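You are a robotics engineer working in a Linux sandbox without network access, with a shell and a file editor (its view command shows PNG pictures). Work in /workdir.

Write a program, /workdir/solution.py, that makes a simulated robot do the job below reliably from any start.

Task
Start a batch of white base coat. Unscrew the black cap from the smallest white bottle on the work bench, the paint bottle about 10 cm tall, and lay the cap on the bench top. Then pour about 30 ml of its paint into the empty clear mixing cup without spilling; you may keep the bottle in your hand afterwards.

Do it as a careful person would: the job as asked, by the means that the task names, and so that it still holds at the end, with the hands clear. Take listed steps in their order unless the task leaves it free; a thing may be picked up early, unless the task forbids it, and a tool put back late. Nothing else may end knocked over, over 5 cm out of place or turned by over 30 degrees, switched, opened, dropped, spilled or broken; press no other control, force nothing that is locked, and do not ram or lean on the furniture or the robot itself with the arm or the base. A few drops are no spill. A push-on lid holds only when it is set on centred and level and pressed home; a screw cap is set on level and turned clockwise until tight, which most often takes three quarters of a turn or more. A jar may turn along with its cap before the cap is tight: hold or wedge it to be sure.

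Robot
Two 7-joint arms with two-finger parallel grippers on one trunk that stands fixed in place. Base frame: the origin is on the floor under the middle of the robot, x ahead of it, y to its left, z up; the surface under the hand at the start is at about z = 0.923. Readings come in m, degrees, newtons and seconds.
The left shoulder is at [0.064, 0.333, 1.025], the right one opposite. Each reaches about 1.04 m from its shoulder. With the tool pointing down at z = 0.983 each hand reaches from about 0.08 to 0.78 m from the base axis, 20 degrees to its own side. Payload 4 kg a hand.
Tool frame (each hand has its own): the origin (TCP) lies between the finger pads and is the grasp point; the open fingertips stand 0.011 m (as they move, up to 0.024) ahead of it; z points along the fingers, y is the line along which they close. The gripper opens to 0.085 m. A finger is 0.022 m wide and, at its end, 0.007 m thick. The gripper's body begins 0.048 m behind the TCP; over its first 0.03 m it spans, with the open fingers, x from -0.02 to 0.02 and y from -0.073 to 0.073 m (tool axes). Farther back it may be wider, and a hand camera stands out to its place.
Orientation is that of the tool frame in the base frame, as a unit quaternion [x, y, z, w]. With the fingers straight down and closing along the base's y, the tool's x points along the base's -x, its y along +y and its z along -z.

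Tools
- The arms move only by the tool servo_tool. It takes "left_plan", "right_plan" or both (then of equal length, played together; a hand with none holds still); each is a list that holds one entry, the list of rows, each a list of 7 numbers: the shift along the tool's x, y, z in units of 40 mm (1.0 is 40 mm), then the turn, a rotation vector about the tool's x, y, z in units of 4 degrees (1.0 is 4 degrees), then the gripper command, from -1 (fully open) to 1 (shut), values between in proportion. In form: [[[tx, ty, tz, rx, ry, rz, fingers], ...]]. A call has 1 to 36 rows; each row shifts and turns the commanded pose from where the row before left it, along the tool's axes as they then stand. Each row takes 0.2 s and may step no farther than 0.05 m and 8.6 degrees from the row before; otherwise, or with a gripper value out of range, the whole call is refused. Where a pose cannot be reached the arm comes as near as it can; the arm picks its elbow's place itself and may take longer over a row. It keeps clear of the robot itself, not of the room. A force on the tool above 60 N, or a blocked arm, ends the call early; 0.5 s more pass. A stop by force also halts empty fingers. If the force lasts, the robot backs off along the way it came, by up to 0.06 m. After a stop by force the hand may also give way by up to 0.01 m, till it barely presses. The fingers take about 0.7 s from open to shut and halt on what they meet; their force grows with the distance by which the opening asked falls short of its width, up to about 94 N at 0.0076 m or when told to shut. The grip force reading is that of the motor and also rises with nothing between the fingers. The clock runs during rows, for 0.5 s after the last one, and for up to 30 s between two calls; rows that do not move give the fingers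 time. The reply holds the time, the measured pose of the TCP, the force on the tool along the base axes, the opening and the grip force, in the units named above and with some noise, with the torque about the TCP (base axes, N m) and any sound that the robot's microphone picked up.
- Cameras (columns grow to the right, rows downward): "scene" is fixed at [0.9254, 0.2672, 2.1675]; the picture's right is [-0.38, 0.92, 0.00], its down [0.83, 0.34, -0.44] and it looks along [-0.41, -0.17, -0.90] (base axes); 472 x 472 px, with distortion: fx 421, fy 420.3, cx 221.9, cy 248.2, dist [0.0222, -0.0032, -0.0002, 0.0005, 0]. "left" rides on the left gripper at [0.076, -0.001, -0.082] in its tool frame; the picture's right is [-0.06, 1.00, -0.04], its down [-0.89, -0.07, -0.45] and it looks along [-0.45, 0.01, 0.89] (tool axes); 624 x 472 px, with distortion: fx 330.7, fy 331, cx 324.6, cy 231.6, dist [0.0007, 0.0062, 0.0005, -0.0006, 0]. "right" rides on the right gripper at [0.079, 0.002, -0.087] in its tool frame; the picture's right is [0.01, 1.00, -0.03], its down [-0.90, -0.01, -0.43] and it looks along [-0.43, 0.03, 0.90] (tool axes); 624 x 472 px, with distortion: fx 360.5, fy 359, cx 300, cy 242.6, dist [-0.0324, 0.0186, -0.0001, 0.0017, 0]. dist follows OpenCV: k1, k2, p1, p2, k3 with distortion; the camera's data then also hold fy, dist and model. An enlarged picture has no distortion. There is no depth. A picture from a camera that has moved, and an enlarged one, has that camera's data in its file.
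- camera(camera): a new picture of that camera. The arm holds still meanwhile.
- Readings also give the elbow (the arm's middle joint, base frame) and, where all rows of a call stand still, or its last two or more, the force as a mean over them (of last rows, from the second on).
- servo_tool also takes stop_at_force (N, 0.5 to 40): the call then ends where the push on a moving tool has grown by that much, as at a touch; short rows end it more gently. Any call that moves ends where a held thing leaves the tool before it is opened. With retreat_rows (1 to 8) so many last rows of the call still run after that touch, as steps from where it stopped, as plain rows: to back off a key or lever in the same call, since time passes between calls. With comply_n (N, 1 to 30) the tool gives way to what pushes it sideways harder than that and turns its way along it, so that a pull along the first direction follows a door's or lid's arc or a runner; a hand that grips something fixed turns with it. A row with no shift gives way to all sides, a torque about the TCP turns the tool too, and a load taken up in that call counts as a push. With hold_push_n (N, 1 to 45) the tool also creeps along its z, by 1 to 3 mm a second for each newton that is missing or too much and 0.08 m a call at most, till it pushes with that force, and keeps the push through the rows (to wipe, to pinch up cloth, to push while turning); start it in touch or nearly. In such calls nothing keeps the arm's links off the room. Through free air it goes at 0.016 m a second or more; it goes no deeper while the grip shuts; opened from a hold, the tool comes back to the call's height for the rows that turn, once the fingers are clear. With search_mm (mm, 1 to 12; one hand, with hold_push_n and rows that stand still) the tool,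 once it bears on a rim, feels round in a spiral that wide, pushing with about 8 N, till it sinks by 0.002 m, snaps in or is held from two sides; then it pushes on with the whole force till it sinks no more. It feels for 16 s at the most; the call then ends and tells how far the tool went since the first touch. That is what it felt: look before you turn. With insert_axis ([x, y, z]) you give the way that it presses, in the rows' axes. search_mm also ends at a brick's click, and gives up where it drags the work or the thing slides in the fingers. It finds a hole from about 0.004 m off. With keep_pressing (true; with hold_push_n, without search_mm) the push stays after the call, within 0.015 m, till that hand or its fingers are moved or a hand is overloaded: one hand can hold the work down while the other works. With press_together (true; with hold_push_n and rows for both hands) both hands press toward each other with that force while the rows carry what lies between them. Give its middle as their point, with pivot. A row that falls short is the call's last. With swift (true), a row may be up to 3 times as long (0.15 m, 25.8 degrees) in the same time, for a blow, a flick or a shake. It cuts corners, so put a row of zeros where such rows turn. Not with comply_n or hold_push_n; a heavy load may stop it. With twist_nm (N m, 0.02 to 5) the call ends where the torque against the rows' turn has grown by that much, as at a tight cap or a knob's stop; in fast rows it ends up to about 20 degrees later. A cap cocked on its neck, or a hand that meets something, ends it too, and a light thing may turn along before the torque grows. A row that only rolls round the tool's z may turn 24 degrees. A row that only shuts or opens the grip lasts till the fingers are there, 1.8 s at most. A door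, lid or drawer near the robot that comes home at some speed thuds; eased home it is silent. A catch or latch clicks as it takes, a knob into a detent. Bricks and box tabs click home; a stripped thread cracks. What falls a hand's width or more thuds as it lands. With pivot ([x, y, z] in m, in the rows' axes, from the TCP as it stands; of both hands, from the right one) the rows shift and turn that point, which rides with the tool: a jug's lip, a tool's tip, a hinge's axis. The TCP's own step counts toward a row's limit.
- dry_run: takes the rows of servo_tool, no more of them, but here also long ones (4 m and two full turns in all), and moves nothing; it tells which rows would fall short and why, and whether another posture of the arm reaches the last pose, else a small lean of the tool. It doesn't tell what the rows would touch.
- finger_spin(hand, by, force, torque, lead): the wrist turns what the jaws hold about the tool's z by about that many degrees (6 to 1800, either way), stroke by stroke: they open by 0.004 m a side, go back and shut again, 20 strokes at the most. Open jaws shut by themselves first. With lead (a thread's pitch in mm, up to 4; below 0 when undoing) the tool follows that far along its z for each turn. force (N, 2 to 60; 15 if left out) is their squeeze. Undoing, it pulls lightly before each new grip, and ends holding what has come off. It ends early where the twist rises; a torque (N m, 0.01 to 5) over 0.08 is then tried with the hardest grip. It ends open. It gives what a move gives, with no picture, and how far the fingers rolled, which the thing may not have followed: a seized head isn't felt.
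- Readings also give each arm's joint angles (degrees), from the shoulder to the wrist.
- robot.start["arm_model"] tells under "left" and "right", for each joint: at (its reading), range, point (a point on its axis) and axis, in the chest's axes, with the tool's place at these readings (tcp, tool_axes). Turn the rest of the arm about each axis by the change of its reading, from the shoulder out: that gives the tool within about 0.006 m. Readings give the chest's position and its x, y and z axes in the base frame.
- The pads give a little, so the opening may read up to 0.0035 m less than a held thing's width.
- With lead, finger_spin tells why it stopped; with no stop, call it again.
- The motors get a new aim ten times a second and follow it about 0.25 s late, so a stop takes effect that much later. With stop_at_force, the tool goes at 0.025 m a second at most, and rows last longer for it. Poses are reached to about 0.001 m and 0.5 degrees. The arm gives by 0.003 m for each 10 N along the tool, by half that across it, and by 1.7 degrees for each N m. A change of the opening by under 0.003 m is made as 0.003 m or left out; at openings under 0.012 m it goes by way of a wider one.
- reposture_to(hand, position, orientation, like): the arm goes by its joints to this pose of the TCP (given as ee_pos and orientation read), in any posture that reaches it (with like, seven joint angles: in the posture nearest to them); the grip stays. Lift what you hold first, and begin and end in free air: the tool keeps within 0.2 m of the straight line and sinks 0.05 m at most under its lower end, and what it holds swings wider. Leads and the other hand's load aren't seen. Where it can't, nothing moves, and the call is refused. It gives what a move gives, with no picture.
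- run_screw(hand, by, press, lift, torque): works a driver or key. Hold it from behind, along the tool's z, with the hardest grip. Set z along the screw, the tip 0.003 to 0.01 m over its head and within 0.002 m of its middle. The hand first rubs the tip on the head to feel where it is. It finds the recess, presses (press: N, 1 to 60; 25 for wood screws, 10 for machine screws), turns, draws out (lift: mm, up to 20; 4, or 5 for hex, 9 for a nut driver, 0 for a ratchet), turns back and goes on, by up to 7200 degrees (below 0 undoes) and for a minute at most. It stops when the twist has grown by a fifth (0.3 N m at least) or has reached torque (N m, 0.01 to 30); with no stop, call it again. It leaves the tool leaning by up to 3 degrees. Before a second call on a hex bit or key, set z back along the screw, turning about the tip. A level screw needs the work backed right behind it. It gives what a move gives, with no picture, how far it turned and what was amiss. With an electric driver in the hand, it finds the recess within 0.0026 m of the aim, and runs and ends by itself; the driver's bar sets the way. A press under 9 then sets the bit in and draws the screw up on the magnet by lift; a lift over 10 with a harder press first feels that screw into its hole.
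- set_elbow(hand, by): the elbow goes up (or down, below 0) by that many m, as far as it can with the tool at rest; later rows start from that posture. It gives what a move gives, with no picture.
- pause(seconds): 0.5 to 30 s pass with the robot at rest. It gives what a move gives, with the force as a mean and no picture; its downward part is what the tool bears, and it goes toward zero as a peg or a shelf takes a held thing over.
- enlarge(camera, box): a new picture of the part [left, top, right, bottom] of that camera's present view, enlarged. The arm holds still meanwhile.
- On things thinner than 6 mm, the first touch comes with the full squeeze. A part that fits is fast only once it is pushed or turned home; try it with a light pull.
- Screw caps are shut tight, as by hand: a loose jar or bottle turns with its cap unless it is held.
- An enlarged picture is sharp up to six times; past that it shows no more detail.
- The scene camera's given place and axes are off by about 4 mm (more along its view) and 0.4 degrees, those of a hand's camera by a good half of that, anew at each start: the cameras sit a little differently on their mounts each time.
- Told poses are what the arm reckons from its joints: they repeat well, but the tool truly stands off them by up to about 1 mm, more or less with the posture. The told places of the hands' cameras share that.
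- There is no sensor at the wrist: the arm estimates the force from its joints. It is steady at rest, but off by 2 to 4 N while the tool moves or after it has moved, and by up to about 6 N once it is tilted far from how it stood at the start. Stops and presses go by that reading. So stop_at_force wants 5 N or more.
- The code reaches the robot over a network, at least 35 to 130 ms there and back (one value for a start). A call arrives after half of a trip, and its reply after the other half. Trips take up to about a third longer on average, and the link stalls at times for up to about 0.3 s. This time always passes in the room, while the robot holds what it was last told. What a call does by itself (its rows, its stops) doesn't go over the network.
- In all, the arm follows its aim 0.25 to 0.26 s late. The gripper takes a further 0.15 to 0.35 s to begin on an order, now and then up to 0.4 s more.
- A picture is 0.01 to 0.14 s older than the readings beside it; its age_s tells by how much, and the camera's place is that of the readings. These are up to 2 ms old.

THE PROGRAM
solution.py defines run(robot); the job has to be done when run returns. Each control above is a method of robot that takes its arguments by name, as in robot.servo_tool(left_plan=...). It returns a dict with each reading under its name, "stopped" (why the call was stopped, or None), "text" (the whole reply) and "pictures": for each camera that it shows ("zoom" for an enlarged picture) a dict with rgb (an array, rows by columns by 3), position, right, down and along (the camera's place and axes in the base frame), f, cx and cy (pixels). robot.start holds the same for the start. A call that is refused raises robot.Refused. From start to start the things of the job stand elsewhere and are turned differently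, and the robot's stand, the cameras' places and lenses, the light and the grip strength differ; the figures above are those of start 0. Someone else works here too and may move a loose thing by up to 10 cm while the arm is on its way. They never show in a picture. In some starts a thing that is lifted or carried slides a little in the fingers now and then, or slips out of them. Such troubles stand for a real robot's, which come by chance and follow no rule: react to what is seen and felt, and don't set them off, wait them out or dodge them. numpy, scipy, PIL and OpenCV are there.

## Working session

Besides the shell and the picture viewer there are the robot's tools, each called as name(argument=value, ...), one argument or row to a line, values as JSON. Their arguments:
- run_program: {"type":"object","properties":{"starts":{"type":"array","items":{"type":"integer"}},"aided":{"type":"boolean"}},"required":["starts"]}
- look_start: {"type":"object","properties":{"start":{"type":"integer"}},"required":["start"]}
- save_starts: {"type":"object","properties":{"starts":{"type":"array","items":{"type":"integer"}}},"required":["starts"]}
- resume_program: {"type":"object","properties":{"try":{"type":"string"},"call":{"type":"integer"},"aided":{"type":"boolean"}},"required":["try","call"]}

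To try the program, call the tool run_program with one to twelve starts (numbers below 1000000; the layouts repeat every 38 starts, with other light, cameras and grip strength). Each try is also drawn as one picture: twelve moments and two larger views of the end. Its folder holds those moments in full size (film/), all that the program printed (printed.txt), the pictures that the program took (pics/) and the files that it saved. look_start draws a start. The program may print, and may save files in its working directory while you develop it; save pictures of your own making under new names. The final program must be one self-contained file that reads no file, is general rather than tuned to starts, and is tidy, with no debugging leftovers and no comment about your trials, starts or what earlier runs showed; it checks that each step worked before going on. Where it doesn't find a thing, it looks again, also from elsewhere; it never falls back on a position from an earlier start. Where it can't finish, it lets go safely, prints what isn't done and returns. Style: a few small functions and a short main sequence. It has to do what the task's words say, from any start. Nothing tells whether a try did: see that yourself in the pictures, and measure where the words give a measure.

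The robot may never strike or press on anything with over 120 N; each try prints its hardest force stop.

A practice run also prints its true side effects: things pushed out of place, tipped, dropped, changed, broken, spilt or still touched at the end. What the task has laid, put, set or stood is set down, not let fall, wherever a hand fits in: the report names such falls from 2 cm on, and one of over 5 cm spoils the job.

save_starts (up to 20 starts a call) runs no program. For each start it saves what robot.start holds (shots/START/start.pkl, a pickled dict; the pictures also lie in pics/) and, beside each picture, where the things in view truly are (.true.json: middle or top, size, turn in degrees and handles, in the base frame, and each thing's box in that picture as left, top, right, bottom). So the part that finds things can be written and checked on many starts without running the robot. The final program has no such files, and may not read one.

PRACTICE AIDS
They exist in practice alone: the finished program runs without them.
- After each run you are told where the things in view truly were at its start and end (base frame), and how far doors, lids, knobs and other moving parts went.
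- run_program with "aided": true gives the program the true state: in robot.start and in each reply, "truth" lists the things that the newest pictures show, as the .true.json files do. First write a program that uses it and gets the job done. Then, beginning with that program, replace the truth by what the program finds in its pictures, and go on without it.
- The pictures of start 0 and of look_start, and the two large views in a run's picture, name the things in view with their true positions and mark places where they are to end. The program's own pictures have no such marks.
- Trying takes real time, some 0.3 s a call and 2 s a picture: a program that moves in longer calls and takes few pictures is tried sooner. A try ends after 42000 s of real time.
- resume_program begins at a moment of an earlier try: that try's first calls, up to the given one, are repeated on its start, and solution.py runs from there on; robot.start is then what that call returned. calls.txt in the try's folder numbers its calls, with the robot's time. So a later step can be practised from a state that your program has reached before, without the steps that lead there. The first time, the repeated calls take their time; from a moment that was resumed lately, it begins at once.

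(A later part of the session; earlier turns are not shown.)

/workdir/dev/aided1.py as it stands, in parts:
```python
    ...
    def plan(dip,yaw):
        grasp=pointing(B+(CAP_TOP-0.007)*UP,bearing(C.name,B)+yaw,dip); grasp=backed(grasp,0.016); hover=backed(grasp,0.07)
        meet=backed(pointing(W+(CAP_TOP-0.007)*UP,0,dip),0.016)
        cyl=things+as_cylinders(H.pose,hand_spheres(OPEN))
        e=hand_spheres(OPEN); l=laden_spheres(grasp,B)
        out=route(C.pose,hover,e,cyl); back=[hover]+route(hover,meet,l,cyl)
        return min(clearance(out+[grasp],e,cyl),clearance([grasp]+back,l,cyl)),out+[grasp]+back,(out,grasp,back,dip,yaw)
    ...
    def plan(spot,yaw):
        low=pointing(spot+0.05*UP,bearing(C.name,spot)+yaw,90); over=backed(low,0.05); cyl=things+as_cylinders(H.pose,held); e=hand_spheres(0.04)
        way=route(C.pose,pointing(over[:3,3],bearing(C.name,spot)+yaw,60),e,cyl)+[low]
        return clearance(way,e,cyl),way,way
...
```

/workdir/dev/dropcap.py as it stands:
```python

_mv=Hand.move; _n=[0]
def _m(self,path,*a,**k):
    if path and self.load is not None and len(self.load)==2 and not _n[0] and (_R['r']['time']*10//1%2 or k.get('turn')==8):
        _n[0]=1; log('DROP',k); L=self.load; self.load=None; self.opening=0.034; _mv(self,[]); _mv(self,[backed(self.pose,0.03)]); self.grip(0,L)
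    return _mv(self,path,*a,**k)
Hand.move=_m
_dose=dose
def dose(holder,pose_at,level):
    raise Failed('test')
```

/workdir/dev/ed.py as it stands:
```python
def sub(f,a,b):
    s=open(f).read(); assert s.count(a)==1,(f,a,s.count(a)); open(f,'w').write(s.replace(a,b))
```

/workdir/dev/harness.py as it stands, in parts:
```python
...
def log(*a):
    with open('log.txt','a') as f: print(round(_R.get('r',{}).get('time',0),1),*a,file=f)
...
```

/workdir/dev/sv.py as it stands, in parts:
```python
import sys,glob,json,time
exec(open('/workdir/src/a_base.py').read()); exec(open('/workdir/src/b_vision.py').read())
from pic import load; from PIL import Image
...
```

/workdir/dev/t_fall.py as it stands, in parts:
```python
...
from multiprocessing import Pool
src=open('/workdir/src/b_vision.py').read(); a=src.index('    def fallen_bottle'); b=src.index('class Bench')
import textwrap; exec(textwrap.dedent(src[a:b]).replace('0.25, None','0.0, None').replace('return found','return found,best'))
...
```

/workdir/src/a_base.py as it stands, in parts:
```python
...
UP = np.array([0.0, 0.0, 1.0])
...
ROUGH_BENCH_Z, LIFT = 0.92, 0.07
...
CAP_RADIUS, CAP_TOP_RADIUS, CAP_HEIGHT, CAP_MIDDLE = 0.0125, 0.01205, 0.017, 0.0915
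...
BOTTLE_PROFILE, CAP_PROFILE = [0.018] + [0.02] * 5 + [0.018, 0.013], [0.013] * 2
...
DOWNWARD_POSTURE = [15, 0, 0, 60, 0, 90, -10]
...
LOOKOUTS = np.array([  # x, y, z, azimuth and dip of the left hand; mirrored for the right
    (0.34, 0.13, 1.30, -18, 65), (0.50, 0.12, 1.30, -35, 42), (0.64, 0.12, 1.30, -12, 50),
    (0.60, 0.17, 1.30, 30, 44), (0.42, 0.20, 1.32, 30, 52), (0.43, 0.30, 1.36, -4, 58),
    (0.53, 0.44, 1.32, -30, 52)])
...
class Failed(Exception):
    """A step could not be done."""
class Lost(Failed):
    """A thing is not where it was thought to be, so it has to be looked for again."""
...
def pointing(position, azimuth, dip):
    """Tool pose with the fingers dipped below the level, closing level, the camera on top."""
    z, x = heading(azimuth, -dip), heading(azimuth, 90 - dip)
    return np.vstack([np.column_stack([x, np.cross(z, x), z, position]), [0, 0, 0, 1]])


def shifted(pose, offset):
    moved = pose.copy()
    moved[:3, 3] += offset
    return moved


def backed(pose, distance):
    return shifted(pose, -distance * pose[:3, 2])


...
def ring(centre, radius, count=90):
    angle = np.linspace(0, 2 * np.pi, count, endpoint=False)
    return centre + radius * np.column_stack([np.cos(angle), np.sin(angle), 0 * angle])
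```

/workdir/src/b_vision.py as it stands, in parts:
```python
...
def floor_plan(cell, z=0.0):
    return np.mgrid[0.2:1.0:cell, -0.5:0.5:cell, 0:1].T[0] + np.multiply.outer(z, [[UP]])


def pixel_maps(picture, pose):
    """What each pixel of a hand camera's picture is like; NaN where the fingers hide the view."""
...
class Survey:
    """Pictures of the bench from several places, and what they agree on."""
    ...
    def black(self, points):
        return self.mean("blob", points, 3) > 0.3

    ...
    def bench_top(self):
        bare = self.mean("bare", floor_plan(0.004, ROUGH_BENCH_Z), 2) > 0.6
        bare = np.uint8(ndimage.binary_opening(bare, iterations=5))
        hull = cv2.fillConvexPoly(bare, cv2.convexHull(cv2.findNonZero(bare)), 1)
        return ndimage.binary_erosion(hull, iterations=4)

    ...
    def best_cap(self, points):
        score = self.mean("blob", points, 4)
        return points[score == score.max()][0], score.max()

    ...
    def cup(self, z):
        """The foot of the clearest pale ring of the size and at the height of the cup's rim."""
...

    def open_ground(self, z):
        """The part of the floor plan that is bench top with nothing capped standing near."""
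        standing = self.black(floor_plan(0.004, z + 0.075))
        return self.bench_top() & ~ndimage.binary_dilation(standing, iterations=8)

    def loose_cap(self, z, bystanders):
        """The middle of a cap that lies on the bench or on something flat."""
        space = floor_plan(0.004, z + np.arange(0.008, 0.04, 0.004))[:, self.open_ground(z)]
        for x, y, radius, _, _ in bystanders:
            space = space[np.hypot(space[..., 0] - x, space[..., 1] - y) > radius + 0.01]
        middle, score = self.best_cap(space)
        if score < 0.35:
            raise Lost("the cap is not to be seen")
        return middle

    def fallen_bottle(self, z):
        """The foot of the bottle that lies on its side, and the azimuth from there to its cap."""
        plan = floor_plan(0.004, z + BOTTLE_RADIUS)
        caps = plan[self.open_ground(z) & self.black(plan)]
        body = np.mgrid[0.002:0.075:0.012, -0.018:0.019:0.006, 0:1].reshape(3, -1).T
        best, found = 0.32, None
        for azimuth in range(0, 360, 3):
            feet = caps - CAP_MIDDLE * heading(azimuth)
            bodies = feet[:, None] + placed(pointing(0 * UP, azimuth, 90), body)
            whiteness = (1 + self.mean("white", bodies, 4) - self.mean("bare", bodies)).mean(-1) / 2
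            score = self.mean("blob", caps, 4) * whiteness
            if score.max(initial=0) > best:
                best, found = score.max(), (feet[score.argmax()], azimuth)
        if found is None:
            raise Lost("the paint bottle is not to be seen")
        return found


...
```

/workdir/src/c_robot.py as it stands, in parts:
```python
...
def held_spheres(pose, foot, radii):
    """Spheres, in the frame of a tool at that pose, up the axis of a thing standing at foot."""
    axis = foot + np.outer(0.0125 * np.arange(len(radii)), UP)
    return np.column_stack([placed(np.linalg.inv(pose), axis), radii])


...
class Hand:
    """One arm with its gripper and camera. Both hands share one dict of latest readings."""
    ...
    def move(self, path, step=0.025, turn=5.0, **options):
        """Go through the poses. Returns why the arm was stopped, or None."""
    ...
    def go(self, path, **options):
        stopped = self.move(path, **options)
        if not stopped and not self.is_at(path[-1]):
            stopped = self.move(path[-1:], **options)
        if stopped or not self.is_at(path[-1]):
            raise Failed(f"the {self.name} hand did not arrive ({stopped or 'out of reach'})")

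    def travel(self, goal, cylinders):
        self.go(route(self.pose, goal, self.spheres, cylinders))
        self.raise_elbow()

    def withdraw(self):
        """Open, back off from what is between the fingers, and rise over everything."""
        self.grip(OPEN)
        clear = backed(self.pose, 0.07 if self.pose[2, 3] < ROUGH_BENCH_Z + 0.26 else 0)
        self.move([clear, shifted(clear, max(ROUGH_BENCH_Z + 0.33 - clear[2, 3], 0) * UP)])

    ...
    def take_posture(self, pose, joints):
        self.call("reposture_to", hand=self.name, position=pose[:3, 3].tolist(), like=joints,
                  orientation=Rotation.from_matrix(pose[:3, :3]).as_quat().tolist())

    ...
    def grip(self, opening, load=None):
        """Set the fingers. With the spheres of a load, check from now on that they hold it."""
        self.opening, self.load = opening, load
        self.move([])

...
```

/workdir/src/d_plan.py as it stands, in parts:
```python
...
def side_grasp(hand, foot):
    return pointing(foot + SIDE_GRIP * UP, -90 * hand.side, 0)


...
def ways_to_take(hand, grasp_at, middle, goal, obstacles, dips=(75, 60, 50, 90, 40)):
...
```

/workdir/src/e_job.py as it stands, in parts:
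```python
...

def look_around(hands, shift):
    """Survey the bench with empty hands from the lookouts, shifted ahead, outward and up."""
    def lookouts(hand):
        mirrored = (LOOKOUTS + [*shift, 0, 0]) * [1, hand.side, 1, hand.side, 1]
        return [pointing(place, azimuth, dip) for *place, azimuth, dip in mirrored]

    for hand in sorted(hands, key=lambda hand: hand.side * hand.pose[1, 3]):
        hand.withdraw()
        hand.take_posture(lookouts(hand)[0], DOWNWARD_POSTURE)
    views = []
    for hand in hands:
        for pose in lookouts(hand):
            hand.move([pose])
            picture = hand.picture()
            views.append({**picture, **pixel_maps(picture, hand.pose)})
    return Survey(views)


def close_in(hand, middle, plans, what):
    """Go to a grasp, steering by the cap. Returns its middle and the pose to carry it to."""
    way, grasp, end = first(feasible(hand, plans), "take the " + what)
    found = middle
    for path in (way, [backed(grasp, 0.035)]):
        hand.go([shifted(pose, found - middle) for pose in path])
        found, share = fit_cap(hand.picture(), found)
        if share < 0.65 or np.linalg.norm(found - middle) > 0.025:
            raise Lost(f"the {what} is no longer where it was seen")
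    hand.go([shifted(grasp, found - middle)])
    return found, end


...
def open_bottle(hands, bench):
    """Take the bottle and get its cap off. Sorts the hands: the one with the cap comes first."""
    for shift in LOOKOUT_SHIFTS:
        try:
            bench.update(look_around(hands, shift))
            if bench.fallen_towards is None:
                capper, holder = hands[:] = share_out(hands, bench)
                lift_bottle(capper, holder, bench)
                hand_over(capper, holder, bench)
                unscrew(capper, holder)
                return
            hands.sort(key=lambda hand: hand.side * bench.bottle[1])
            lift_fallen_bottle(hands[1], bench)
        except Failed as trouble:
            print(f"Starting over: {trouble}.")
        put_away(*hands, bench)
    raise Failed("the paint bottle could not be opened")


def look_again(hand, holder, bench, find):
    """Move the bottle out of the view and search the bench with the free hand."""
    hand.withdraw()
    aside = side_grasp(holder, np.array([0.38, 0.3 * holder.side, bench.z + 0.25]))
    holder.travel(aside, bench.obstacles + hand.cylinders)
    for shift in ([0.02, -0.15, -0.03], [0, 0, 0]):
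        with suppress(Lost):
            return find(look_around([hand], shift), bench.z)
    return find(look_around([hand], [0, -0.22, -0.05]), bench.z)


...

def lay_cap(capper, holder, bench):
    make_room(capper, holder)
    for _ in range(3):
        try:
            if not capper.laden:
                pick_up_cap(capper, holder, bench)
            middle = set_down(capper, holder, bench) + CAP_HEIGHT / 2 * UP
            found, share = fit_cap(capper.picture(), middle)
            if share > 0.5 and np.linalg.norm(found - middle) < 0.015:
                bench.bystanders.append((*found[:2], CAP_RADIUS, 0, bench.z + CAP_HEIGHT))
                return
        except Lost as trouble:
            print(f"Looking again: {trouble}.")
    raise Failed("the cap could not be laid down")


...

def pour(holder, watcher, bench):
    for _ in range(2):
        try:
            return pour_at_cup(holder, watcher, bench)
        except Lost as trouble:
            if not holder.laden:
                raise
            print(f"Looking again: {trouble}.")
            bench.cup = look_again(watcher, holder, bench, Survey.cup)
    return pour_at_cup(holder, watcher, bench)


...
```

```bash
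cd /workdir && grep -av "servo_tool\|truth\|repos" runs/023_start121/log.txt | sed -n 14,24p | cut -c1-120; python3 - <<'E'
exec(open('dev/ed.py').read())
A,B,C,D,E_=['src/'+f for f in ('a_base.py','b_vision.py','c_robot.py','d_plan.py','e_job.py')]
s=open(B).read(); a=s.index('    def loose_cap'); b=s.index('    def fallen_bottle')
s=s[:a]+'''    def loose_cap(self, near, bystanders):
        """The middle of a cap that lies near that place, on the bench or on something flat."""
        space = floor_plan(0.004, near[2] + np.arange(0.008, 0.04, 0.004))[:, self.bench_top()]
        space = space[np.linalg.norm(space - near, axis=-1) < 0.22]
        for x, y, radius, _, _ in bystanders:
            space = space[np.hypot(space[:, 0] - x, space[:, 1] - y) > radius + 0.02]
        middle, score = self.best_cap(space)
        if score < 0.35:
            raise Lost("the cap is not to be seen")
        return middle

'''+s[b:]
a=s.index('    def open_ground'); b=s.index('    def loose_cap'); s=s[:a]+s[b:]
open(B,'w').write(s)
sub(B,'''        caps = plan[self.open_ground(z) & self.black(plan)]
''','''        standing = ndimage.binary_dilation(self.black(floor_plan(0.004, z + 0.075)), iterations=8)
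        caps = plan[self.bench_top() & ~standing & self.black(plan)]
''')
s=open(E_).read(); a=s.index('def look_around'); b=s.index('def close_in')
s=s[:a]+'''def look_around(hands, lookouts, shift=(0, 0, 0)):
    """Survey the bench with empty hands from the lookouts, shifted ahead, outward and up."""
    def poses(hand):
        mirrored = np.add(lookouts, [*shift, 0, 0]) * [1, hand.side, 1, hand.side, 1]
        return [pointing(place, azimuth, dip) for *place, azimuth, dip in mirrored]

    for hand in sorted(hands, key=lambda hand: hand.side * hand.pose[1, 3]):
        hand.withdraw()
        hand.take_posture(poses(hand)[0], DOWNWARD_POSTURE)
    views = []
    for hand in hands:
        for pose in poses(hand):
            hand.move([pose])
            picture = hand.picture()
            views.append({**picture, **pixel_maps(picture, hand.pose)})
    return Survey(views)


'''+s[b:]
a=s.index('def look_again'); b=s.index('def lay_cap')
s=s[:a]+'''def clear_view(hand, holder, bench):
    """Move the bottle aside, so that the free hand can search the bench."""
    hand.withdraw()
    aside = side_grasp(holder, np.array([0.38, 0.3 * holder.side, bench.z + 0.25]))
    holder.travel(aside, bench.obstacles + hand.cylinders)


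def pick_up_cap(capper, holder, bench):
    near = np.array([*capper.pose[:2, 3], bench.z])
    clear_view(capper, holder, bench)
    lookouts = [(x, y * capper.side, z + 0.32, 0, 64) for x, y, z in ring(near, 0.08, 6)]
    seen = look_around([capper], lookouts).loose_cap(near, bench.bystanders)
    obstacles = bench.obstacles + holder.cylinders
    plans = ways_to_take(capper, cap_grasp, seen, seen + LIFT * UP, obstacles, dips=[90])
    middle, end = close_in(capper, seen, plans, "cap")
    capper.grip(0, held_spheres(capper.pose, middle - CAP_HEIGHT / 2 * UP, CAP_PROFILE))
    capper.go([shifted(capper.pose, LIFT * UP)], step=0.01)
    capper.travel(end, obstacles)


'''+s[b:]
a=s.index('def pour(');
s=s[:a]+'''def find_cup(watcher, holder, bench):
    clear_view(watcher, holder, bench)
    for shift in ((0.02, -0.15, -0.03), (0, 0, 0), (0, -0.22, -0.05)):
        with suppress(Lost):
            return look_around([watcher], LOOKOUTS, shift).cup(bench.z)
    raise Failed("the mixing cup is not to be found")


'''+s[a:]
open(E_,'w').write(s)
sub(E_,"look_again(watcher, holder, bench, Survey.cup)","find_cup(watcher, holder, bench)")
sub(E_,"look_around(hands, shift))","look_around(hands, LOOKOUTS, shift))")
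open('dev/dropcap.py','w').write('''
_mv=Hand.move; _n=[0]
def _m(self,path,*a,**k):
    if path and self.load is not None and len(self.load)==2 and not _n[0] and k.get('stop_at_force'):
        _n[0]=1; log('DROP',k); _mv(self,[backed(self.pose,0.03)]); L=self.load; self.load=None; self.opening=0.034; _mv(self,[]); self.grip(0,L)
    return _mv(self,path,*a,**k)
Hand.move=_m
def pour(*a): return 0
''')
E
./build.sh dev/harness.py dev/dropcap.py; awk 'length>100{print FILENAME":"FNR": "length": "$0}' src/?_*.py
```

```text
95.1 hand_over None
95.1 slide_seen -0.0034999999999999927
129.4     finger_spin right [ 0.3564 -0.042   1.1551] tilt 101.4 gap 0.0244 [ 13  11 -50  80  21  85 158] elbow 1.439 F 
131.3 DROP {'turn': 8}
155.0 unscrew None
180.8 loose_cap RAISED Lost('the cap is not to be seen')
200.9 loose_cap [ 0.32   -0.02    0.9242]
200.9 choose ways_to_take right [{'dip': 90, 'yaw': 0}, 0.153, True]
206.2 fit_cap (array([ 0.3121, -0.0156,  0.9195]), 0.9777777777777777)
207.7 fit_cap (array([ 0.3126, -0.0155,  0.9207]), 1.0)
213.8 choose ways_to_set_down right [{'yaw': -30}, 0.151, True]
```

run_program(
  starts=[122,123,128],
  aided=true,
)

```text
start 122: the program ran to its end; ended at 195 s after 101 calls; force stops 0; side effects: none; picture: runs/024_start122/film.png
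truly, at the start (base frame, m): white paint bottle middle [0.744, -0.212, 0.978], turned -164.0 degrees; work bench top top [0.55, 0.103, 0.929], turned -91.0 degrees; mixing cup middle [0.382, -0.095, 0.97], turned 42.0 degrees; bottle cap middle [0.515, 0.112, 1.088], turned -75.0 degrees; gloss clear bottle middle [0.515, 0.112, 1.012], turned -75.0 degrees; bottle cap middle [0.514, 0.336, 1.125], turned -124.0 degrees; paper slip middle [0.504, -0.156, 0.932], its own corners [[0.476, -0.145, 0.931], [0.509, -0.185, 0.931], [0.531, -0.167, 0.931], [0.498, -0.127, 0.931]], 100% lying open; cup lid middle [0.504, -0.156, 0.933], turned -91.0 degrees; nitrile glove middle [0.535, -0.313, 0.94]; reducer bottle middle [0.514, 0.336, 1.031], turned -124.0 degrees; bottle cap middle [0.595, 0.369, 1.021], turned -126.0 degrees
truly, at the end (base frame, m): white paint bottle middle [0.38, 0.308, 1.221], turned -126.0 degrees; work bench top top [0.55, 0.103, 0.929], turned -91.0 degrees; mixing cup middle [0.382, -0.095, 0.97], turned 42.0 degrees; bottle cap middle [0.48, -0.06, 0.938], turned 71.0 degrees; paper slip middle [0.504, -0.156, 0.932], its own corners [[0.476, -0.145, 0.931], [0.509, -0.185, 0.931], [0.531, -0.167, 0.931], [0.498, -0.127, 0.931]], 100% lying open; cup lid middle [0.504, -0.156, 0.933], turned -91.0 degrees; bottle cap middle [0.514, 0.336, 1.125], turned -124.0 degrees; gloss clear bottle middle [0.515, 0.112, 1.012], turned -75.0 degrees; bottle cap middle [0.515, 0.112, 1.088], turned -75.0 degrees; reducer bottle middle [0.514, 0.336, 1.031], turned -124.0 degrees; nitrile glove middle [0.535, -0.313, 0.94]; bottle cap middle [0.595, 0.369, 1.021], turned -126.0 degrees; candy paint bottle middle [0.595, 0.369, 0.978], turned -126.0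 degrees; sanding pad middle [0.489, 0.491, 0.931], turned -24.0 degrees; nitrile glove middle [0.73, -0.298, 0.941]; cotton swab middle [0.786, 0.2, 0.931], turned 17.0 degrees
Looking again: the right hand has lost what it held.
Done: the cap lies on the bench and the cup holds 0 ml.

start 123: the program ran to its end; ended at 233 s after 128 calls; force stops 0; side effects: white paint tipped; white paint/cap tipped; spilled 26 ml or g; something was spilt; picture: runs/024_start123/film.png
truly, at the start (base frame, m): white paint bottle middle [0.416, -0.096, 0.974], turned -45.0 degrees; work bench top top [0.57, 0.159, 0.925], turned -87.0 degrees; mixing cup middle [0.298, 0.012, 0.966], turned -9.0 degrees; bottle cap middle [0.543, 0.174, 1.084], turned -47.0 degrees; bottle cap middle [0.416, -0.096, 1.017], turned -45.0 degrees; gloss clear bottle middle [0.543, 0.174, 1.008], turned -47.0 degrees; bottle cap middle [0.53, 0.401, 1.121], turned -57.0 degrees; paper slip middle [0.541, -0.102, 0.928], its own corners [[0.513, -0.093, 0.927], [0.548, -0.131, 0.927], [0.569, -0.111, 0.927], [0.533, -0.074, 0.927]], 100% lying open; cup lid middle [0.541, -0.102, 0.928], turned -87.0 degrees; nitrile glove middle [0.582, -0.257, 0.936]; reducer bottle middle [0.53, 0.401, 1.027], turned -57.0 degrees
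truly, at the end (base frame, m): white paint bottle middle [0.423, -0.047, 0.942], turned 45.0 degrees; work bench top top [0.57, 0.159, 0.925], turned -87.0 degrees; mixing cup middle [0.298, 0.012, 0.966], turned -9.0 degrees; bottle cap middle [0.543, 0.174, 1.084], turned -47.0 degrees; gloss clear bottle middle [0.543, 0.174, 1.008], turned -47.0 degrees; bottle cap middle [0.222, 0.172, 0.937], turned -47.0 degrees; bottle cap middle [0.53, 0.401, 1.121], turned -57.0 degrees; reducer bottle middle [0.53, 0.401, 1.027], turned -57.0 degrees; paper slip middle [0.541, -0.102, 0.928], its own corners [[0.513, -0.093, 0.927], [0.548, -0.131, 0.927], [0.569, -0.111, 0.927], [0.533, -0.074, 0.927]], 100% lying open; cup lid middle [0.541, -0.102, 0.928], turned -87.0 degrees; bottle cap middle [0.606, 0.429, 1.017], turned -68.0 degrees; candy paint bottle middle [0.606, 0.429, 0.974], turned -68.0 degrees; nitrile glove middle [0.582, -0.257, 0.936]
Looking again: the right hand has lost what it held.
Looking again: the cap is no longer where it was seen.
Looking again: the cap is no longer where it was seen.
Not done: lay the cap on the bench, pour the paint; the cap could not be laid down.

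start 128: the program ran to its end; ended at 202 s after 101 calls; force stops 0; side effects: none; picture: runs/024_start128/film.png
truly, at the start (base frame, m): white paint bottle middle [0.484, 0.157, 0.96], turned -4.0 degrees; work bench top top [0.595, -0.103, 0.912], turned 96.0 degrees; mixing cup middle [0.78, -0.119, 0.953], turned -142.0 degrees; bottle cap middle [0.484, 0.157, 1.004], turned -4.0 degrees; nitrile glove middle [0.368, 0.273, 0.923]; bottle cap middle [0.632, -0.131, 1.071], turned 144.0 degrees; gloss clear bottle middle [0.632, -0.131, 0.995], turned 144.0 degrees; cotton swab middle [0.452, -0.301, 0.914], turned 115.0 degrees; masking film roll middle [0.305, 0.422, 0.92], turned 164.0 degrees; bottle cap middle [0.656, -0.342, 1.108], turned 95.0 degrees; nitrile glove middle [0.559, 0.312, 0.923]; paper slip middle [0.609, 0.159, 0.915], its own corners [[0.638, 0.152, 0.914], [0.6, 0.187, 0.914], [0.581, 0.167, 0.914], [0.618, 0.131, 0.914]], 100% lying open; cup lid middle [0.609, 0.159, 0.915], turned 96.0 degrees; bottle cap middle [0.582, -0.397, 1.004], turned 136.0 degrees; reducer bottle middle [0.656, -0.342, 1.013], turned 95.0 degrees; candy paint bottle middle [0.582, -0.397, 0.96], turned 136.0 degrees
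truly, at the end (base frame, m): white paint bottle middle [0.379, -0.299, 1.212], turned -25.0 degrees; mixing cup middle [0.78, -0.119, 0.953], turned -142.0 degrees; bottle cap middle [0.421, 0.099, 0.92], turned -97.0 degrees; nitrile glove middle [0.368, 0.273, 0.923]; paper slip middle [0.609, 0.159, 0.915], its own corners [[0.638, 0.152, 0.914], [0.6, 0.187, 0.914], [0.581, 0.167, 0.914], [0.618, 0.131, 0.914]], 100% lying open; cup lid middle [0.609, 0.159, 0.915], turned 96.0 degrees; nitrile glove middle [0.559, 0.312, 0.923]; cotton swab middle [0.452, -0.301, 0.914], turned 115.0 degrees; bottle cap middle [0.582, -0.397, 1.004], turned 136.0 degrees; bottle cap middle [0.656, -0.342, 1.108], turned 95.0 degrees; gloss clear bottle middle [0.632, -0.131, 0.995], turned 144.0 degrees; bottle cap middle [0.632, -0.131, 1.071], turned 144.0 degrees; candy paint bottle middle [0.582, -0.397, 0.96], turned 136.0 degrees; paper towel middle [0.424, -0.494, 0.923], its own corners [[0.531, -0.535, 0.919], [0.479, -0.403, 0.916], [0.316, -0.448, 0.912], [0.373, -0.589, 0.912]], 82% lying open; reducer bottle middle [0.656, -0.342, 1.013], turned 95.0 degrees; masking film roll middle [0.305, 0.422, 0.92], turned 164.0 degrees
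truly, parts that move: right glasses arm turns from 84 (shut) to 0 (open) degrees: -0 at the start, -0 to -0 on the way, -0 at the end
Looking again: the left hand has lost what it held.
Done: the cap lies on the bench and the cup holds 0 ml.
```

```bash
cd /workdir && grep -a "loose_cap\|fit_cap" runs/024_start123/log.txt | cut -c1-100; grep -av "  truth" runs/024_start123/log.txt | tail -22 | sed 's/  */ /g; s/servo_tool//' | cut -c1-190
```

```text
73.2 fit_cap (array([ 0.4148, -0.0965,  1.0166]), 1.0)
74.6 fit_cap (array([ 0.4157, -0.0967,  1.0171]), 0.9666666666666667)
170.9 loose_cap [ 0.396  -0.008   0.9336]
173.5 fit_cap (array([ 0.3817, -0.0009,  0.8682]), 0.36666666666666664)
190.9 loose_cap [ 0.396  -0.008   0.9336]
193.4 fit_cap (array([0.3762, 0.0007, 0.8583]), 0.3888888888888889)
193.4  right [ 0.3951 -0.0075 1.0506] tilt 90.1 gap 0.0851 [ 41 22 -4 78 2 80 -60] elbow 1.4151 F 0.0 [(175, 0)] 
193.4 fit_cap (array([0.3762, 0.0007, 0.8583]), 0.3888888888888889)
194.7  right [ 0.3952 -0.0076 1.0511] tilt 90.1 gap 0.0851 [ 41 22 -4 78 1 80 -60] elbow 1.415 F 0.0 [(175, 0)] 
197.5  right [ 0.3946 -0.01 1.251 ] tilt 89.3 gap 0.0851 [ 50 25 15 36 -8 118 -55] elbow 1.4059 F 0.1 [(-25, 0)] 
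198.2  right [ 0.3946 -0.0101 1.2509] tilt 89.3 gap 0.0851 [ 50 25 15 36 -8 118 -55] elbow 1.4062 F 0.1 [(-25, 0)] 
201.6  right [ 0.4796 -0.3304 1.2557] tilt 60.0 gap 0.0851 [32 -7 27 81 6 75 -5] elbow 1.4429 F 0.0 [(-30, 0)] 
201.6 meeting_place [ 0.38 -0.02 1.1471]
205.1  left [ 0.3805 -0.0209 1.0802] tilt 0.0 gap 0.0339 [-30 47 -54 128 88 -52 -14] elbow 1.316 F 37.6 [(25, 0)] 
208.7  right [ 0.3782 -0.021 1.1984] tilt 89.8 gap 0.0851 [ 51 20 12 55 -4 106 5] elbow 1.421 F 0.0 [(-93, 0)] 
210.2  right [ 0.3784 -0.021 1.198 ] tilt 89.8 gap 0.0484 [ 51 20 12 55 -4 106 5] elbow 1.421 F 0.0 [(-93, 0)] 
212.0  right [ 0.3802 -0.021 1.1178] tilt 90.3 gap 0.0484 [51 18 11 71 -4 91 4] elbow 1.424 F 0.1 [(-13, 0)] 
214.1  right [ 0.3802 -0.021 1.118 ] tilt 90.3 gap 0.0336 [51 18 11 71 -4 91 4] elbow 1.424 F 35.9 [(-13, 0)] 
216.0  left [ 0.3807 -0.0206 1.0806] tilt 0.1 gap 0.0851 [-30 47 -54 128 88 -52 -14] elbow 1.3161 F 0.0 [(24, 0)] 
218.6  left [0.3795 0.1295 1.0806] tilt 0.0 gap 0.0851 [-52 44 -47 126 116 -68 -30] elbow 1.3301 F 0.1 [(24, 0)] 
218.6 choose ways_to_set_down right [{'yaw': -80}, 0.028, True]
223.0  right [ 0.4017 -0.0202 1.0095] tilt 90.4 gap 0.0333 [40 23 -3 85 2 73 81] elbow 1.4131 F 35.5 [(-13, 6)] 
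224.2  right [ 0.4015 -0.0206 1.0094] tilt 90.5 gap 0.0333 [40 23 -3 85 2 73 81] elbow 1.413 F 34.8 [(-12, 6)] stopped in row 4 (right hand): the force on the tool changed by as much as was 
225.6  right [ 0.4016 -0.0206 1.0094] tilt 90.3 gap 0.0484 [40 23 -3 85 2 73 81] elbow 1.413 F 0.0 [(-67, 91)] 
226.5  right [ 0.4001 -0.0204 1.048 ] tilt 90.3 gap 0.0484 [40 21 -4 80 2 79 81] elbow 1.417 F 0.0 [(-106, 91)] 
226.5 set_down [ 0.4014 -0.0202 0.9256]
228.1  right [ 0.3997 -0.0203 1.048 ] tilt 90.2 gap 0.0851 [40 21 -4 80 1 79 82] elbow 1.4171 F 0.0 [(-106, 91)] 
232.6  right [ 0.3986 -0.0216 1.2493] tilt 89.9 gap 0.0851 [ 49 24 16 37 -7 117 87] elbow 1.4071 F 0.1 [(-307, 91)] 
```

```bash
cd /workdir && cat build.sh && wc -l src/*.py && cat src/e_job.py
```

```text
#!/bin/sh
cd /workdir; cat src/?_*.py "$@" > solution.py; python3 -m py_compile solution.py; rm -rf __pycache__
  108 src/a_base.py
  297 src/b_vision.py
  213 src/c_robot.py
  117 src/d_plan.py
  291 src/e_job.py
 1026 total
# ---------------------------------------------------------------- the steps of the job

def look_around(hands, lookouts, shift=(0, 0, 0)):
    """Survey the bench with empty hands from the lookouts, shifted ahead, outward and up."""
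    def poses(hand):
        mirrored = np.add(lookouts, [*shift, 0, 0]) * [1, hand.side, 1, hand.side, 1]
        return [pointing(place, azimuth, dip) for *place, azimuth, dip in mirrored]

    for hand in sorted(hands, key=lambda hand: hand.side * hand.pose[1, 3]):
        hand.withdraw()
        hand.take_posture(poses(hand)[0], DOWNWARD_POSTURE)
    views = []
    for hand in hands:
        for pose in poses(hand):
            hand.move([pose])
            picture = hand.picture()
            views.append({**picture, **pixel_maps(picture, hand.pose)})
    return Survey(views)


def close_in(hand, middle, plans, what):
    """Go to a grasp, steering by the cap. Returns its middle and the pose to carry it to."""
    way, grasp, end = first(feasible(hand, plans), "take the " + what)
    found = middle
    for path in (way, [backed(grasp, 0.035)]):
        hand.go([shifted(pose, found - middle) for pose in path])
        found, share = fit_cap(hand.picture(), found)
        if share < 0.65 or np.linalg.norm(found - middle) > 0.025:
            raise Lost(f"the {what} is no longer where it was seen")
    hand.go([shifted(grasp, found - middle)])
    return found, end


def lift_bottle(capper, holder, bench):
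    capper.take_posture(standby(capper, bench), DOWNWARD_POSTURE)
    holder.turn_sideways()
    middle, meeting = bench.bottle + CAP_MIDDLE * UP, meeting_place(capper, holder, bench)
    obstacles = bench.obstacles + holder.cylinders
    plans = ways_to_take(capper, top_grasp, middle, meeting, obstacles)
    middle, end = close_in(capper, middle, plans, "bottle")
    bench.z = middle[2] - CAP_MIDDLE
    capper.grip(BODY_SQUEEZE, held_spheres(capper.pose, middle - CAP_MIDDLE * UP, BOTTLE_PROFILE))
    capper.go([shifted(capper.pose, LIFT * UP)], step=0.01)
    capper.travel(end, obstacles)


def hand_over(capper, holder, bench):
    holder.travel(backed(side_grasp(holder, capper.foot), 0.1), bench.obstacles + capper.cylinders)
    foot = capper.foot - max(slide_seen(holder.picture(), capper.foot), 0) * UP
    grasp = side_grasp(holder, foot)
    holder.go([backed(grasp, 0.05), grasp])
    holder.grip(BODY_SQUEEZE, held_spheres(grasp, foot, BOTTLE_PROFILE))
    capper.grip(AJAR)
    capper.go([backed(capper.pose, 0.08)], step=0.015)


def lift_fallen_bottle(holder, bench):
    tip_room = 0.007
    grasp = pointing(bench.bottle + SIDE_GRIP * heading(bench.fallen_towards) + tip_room * UP,
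                     bench.fallen_towards, 90)
    way = [backed(grasp, 0.2), grasp]
    if clearance(way, holder.spheres, bench.obstacles) < LEAST_ROOM:
        raise Failed("there is no clear way to the fallen bottle")
    holder.take_posture(way[0], DOWNWARD_POSTURE)
    holder.go([backed(grasp, 0.03)])
    holder.move([grasp], step=0.004, stop_at_force=8)
    holder.grip(BODY_SQUEEZE, bottle_spheres(tip_room))
    holder.go(way[:1], step=0.015)


def spin_off(capper):
    reply = capper.call("finger_spin", hand=capper.name, by=-1080, force=40, lead=-3, torque=2)
    return "still held" in str(reply["stopped"])


def try_cap(capper, grasp, cap):
    """One go at the cap. Returns whether the hand has it now, or has found the neck bare."""
    capper.go([backed(grasp, 0.04), grasp])
    capper.grip(2 * NECK_RADIUS + 0.002)
    is_bare = capper.gap < 2 * CAP_RADIUS - 0.003
    try:
        if not is_bare and spin_off(capper):
            capper.grip(0, cap)
        else:
            capper.grip(AJAR)
        off_neck = backed(capper.pose, 0.012)
        capper.move([off_neck, shifted(off_neck, 0.012 * UP)], step=0.006)
        capper.unwind()
        capper.go([shifted(backed(grasp, 0.02), 0.012 * UP)])
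    except Lost:
        capper.grip(AJAR)
        capper.unwind()
    return is_bare or capper.laden


def unscrew(capper, holder):
    """Ends with the cap off the bottle, and in the capper's fingers unless it slipped out."""
    middle = holder.foot + (CAP_MIDDLE - slide_seen(holder.picture(), holder.foot)) * UP
    upright, grasp = holder.pose, backed(cap_grasp(middle), -0.003)
    cap = held_spheres(grasp, middle - CAP_HEIGHT / 2 * UP, CAP_PROFILE)
    leaning, grasp = (turned(pose, LEAN, upright[:3, 3]) for pose in (upright, grasp))
    capper.go([backed(grasp, 0.04)])
    holder.go([leaning])
    if not any(try_cap(capper, grasp, cap) for _ in range(5)):
        raise Failed("the cap does not come off")
    holder.go([upright])


def set_down(hand, other, bench):
    """Lower what the hand holds on to a bare spot till it touches, and let go. Returns the spot."""
    plans = ways_to_set_down(hand, bench, bench.obstacles + other.cylinders)
    *way, rest = first(feasible(hand, plans), "set it down")
    hand.go(way + [shifted(rest, 0.018 * UP)])
    if not hand.move([shifted(rest, -0.012 * UP)], step=0.002, stop_at_force=6):
        raise Failed("the bench top was not felt")
    spot = np.array([*hand.foot[:2], bench.z])
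    hand.grip(AJAR)
    hand.go(way[-1:])
    return spot


def hand_back(capper, holder, bench):
    """Take the bottle by its top again, since the hand at its side cannot get down to the bench."""
    capper.withdraw()
    capper.travel(standby(capper, bench), bench.obstacles + holder.cylinders)
    foot = meeting_place(capper, holder, bench) - CAP_MIDDLE * UP
    holder.travel(side_grasp(holder, foot), bench.obstacles + capper.cylinders)
    grasp = top_grasp(holder.foot + CAP_MIDDLE * UP, PASSING_AZIMUTH * capper.side, 90)
    capper.travel(backed(grasp, 0.08), bench.obstacles + holder.cylinders)
    capper.grip(AJAR)
    capper.go([grasp], step=0.015)
    capper.grip(BODY_SQUEEZE, held_spheres(capper.pose, holder.foot, BOTTLE_PROFILE))
    holder.grip(OPEN)


def make_room(capper, holder):
    if np.linalg.norm((holder.pose - capper.pose)[:2, 3]) < 0.08:
        holder.go([backed(holder.pose, 0.15)], step=0.015)


def put_away(capper, holder, bench):
    """Stand on the bench whatever the hands still hold."""
    while capper.laden or holder.laden:
        if not capper.laden:
            hand_back(capper, holder, bench)
        make_room(capper, holder)
        set_down(capper, holder, bench)
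    capper.withdraw()


def open_bottle(hands, bench):
    """Take the bottle and get its cap off. Sorts the hands: the one with the cap comes first."""
    for shift in LOOKOUT_SHIFTS:
        try:
            bench.update(look_around(hands, LOOKOUTS, shift))
            if bench.fallen_towards is None:
                capper, holder = hands[:] = share_out(hands, bench)
                lift_bottle(capper, holder, bench)
                hand_over(capper, holder, bench)
                unscrew(capper, holder)
                return
            hands.sort(key=lambda hand: hand.side * bench.bottle[1])
            lift_fallen_bottle(hands[1], bench)
        except Failed as trouble:
            print(f"Starting over: {trouble}.")
        put_away(*hands, bench)
    raise Failed("the paint bottle could not be opened")


def clear_view(hand, holder, bench):
    """Move the bottle aside, so that the free hand can search the bench."""
    hand.withdraw()
    aside = side_grasp(holder, np.array([0.38, 0.3 * holder.side, bench.z + 0.25]))
    holder.travel(aside, bench.obstacles + hand.cylinders)


def pick_up_cap(capper, holder, bench):
    near = np.array([*capper.pose[:2, 3], bench.z])
    clear_view(capper, holder, bench)
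    lookouts = [(x, y * capper.side, z + 0.32, 0, 64) for x, y, z in ring(near, 0.08, 6)]
    seen = look_around([capper], lookouts).loose_cap(near, bench.bystanders)
    obstacles = bench.obstacles + holder.cylinders
    plans = ways_to_take(capper, cap_grasp, seen, seen + LIFT * UP, obstacles, dips=[90])
    middle, end = close_in(capper, seen, plans, "cap")
    capper.grip(0, held_spheres(capper.pose, middle - CAP_HEIGHT / 2 * UP, CAP_PROFILE))
    capper.go([shifted(capper.pose, LIFT * UP)], step=0.01)
    capper.travel(end, obstacles)


def lay_cap(capper, holder, bench):
    make_room(capper, holder)
    for _ in range(3):
        try:
            if not capper.laden:
                pick_up_cap(capper, holder, bench)
            middle = set_down(capper, holder, bench) + CAP_HEIGHT / 2 * UP
            found, share = fit_cap(capper.picture(), middle)
            if share > 0.5 and np.linalg.norm(found - middle) < 0.015:
                bench.bystanders.append((*found[:2], CAP_RADIUS, 0, bench.z + CAP_HEIGHT))
                return
        except Lost as trouble:
            print(f"Looking again: {trouble}.")
    raise Failed("the cap could not be laid down")


def dose(holder, pose_at, level):
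    """Tilt by degrees till the level is right. Ripples hide the level, so the last steps rest."""
    tilt, ml = DRY_TILT, level()
    holder.go([pose_at(less) for less in TILTS if less <= tilt], step=0.01, turn=2)
    while ml < WANTED_ML - 1:
        tilt += min(2.0, (WANTED_ML - ml) / ML_PER_DEGREE)
        if tilt > TILTS[-1]:
            raise Failed(f"only {ml:.0f} ml are seen in the cup")
        holder.go([pose_at(tilt)], step=0.01, turn=2)
        holder.call("pause", seconds=1.5)
        ml = max(ml, level())
        if ml > WANTED_ML - 15:
            holder.go([pose_at(tilt - 8)], step=0.01, turn=2)
            holder.call("pause", seconds=3)
            ml = level()
    return ml


def pour_at_cup(holder, watcher, bench):
    def close_up():
        return watcher.close_up(view, bench.cup + 0.05 * UP, 0.15)

    def level():
        picture = close_up()
        prints.append(cup_print(picture, cup))
        if np.min(np.corrcoef(prints[-2:])) < 0.35:
            raise Lost("the cup has been moved")
        return paint_ml(picture, cup)

    watcher.travel(standby(watcher, bench), bench.obstacles + holder.cylinders)
    rise = (pour_pose(bench.cup, 0, 0, 0) - holder.pose)[2, 3]
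    holder.go([shifted(holder.pose, rise * UP)], step=0.015)
    pouring, aim, watching = plan_pour(holder, watcher, bench)
    watcher.go(watching)
    watcher.raise_elbow()
    holder.go(pouring[:1], step=0.015, turn=3)
    holder.raise_elbow()
    view = watcher.picture()
    cup, share = fit_cup(close_up(), np.array([*bench.cup[:2], bench.z]))
    if share < 0.42 or abs(cup[2] - bench.z) > 0.01:
        raise Lost("the cup is no longer where it was seen")
    pose_at, prints = partial(pour_pose, cup, *aim), []
    try:
        return dose(holder, pose_at, level)
    finally:
        tilt = np.degrees(np.arccos(np.clip(holder.pose[2, 0], -1, 1)))
        holder.go([pose_at(less) for less in TILTS[::-1] if less <= tilt], step=0.01, turn=2)


def find_cup(watcher, holder, bench):
    clear_view(watcher, holder, bench)
    for shift in ((0.02, -0.15, -0.03), (0, 0, 0), (0, -0.22, -0.05)):
        with suppress(Lost):
            return look_around([watcher], LOOKOUTS, shift).cup(bench.z)
    raise Failed("the mixing cup is not to be found")


def pour(holder, watcher, bench):
    for _ in range(2):
        try:
            return pour_at_cup(holder, watcher, bench)
        except Lost as trouble:
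            if not holder.laden:
                raise
            print(f"Looking again: {trouble}.")
            bench.cup = find_cup(watcher, holder, bench)
    return pour_at_cup(holder, watcher, bench)


def run(robot):
    readings = dict(robot.start)
    hands = [Hand(robot, name, readings) for name in ("left", "right")]
    bench = Bench()
    to_do = ["unscrew the cap", "lay the cap on the bench", "pour the paint"]
    try:
        open_bottle(hands, bench)
        capper, holder = hands
        to_do.pop(0)
        lay_cap(capper, holder, bench)
        to_do.pop(0)
        ml = pour(holder, capper, bench)
        print(f"Done: the cap lies on the bench and the cup holds {ml:.0f} ml.")
    except Failed as trouble:
        print(f"Not done: {', '.join(to_do)}; {trouble}.")
        with suppress(Failed):
            put_away(*hands, bench)
```

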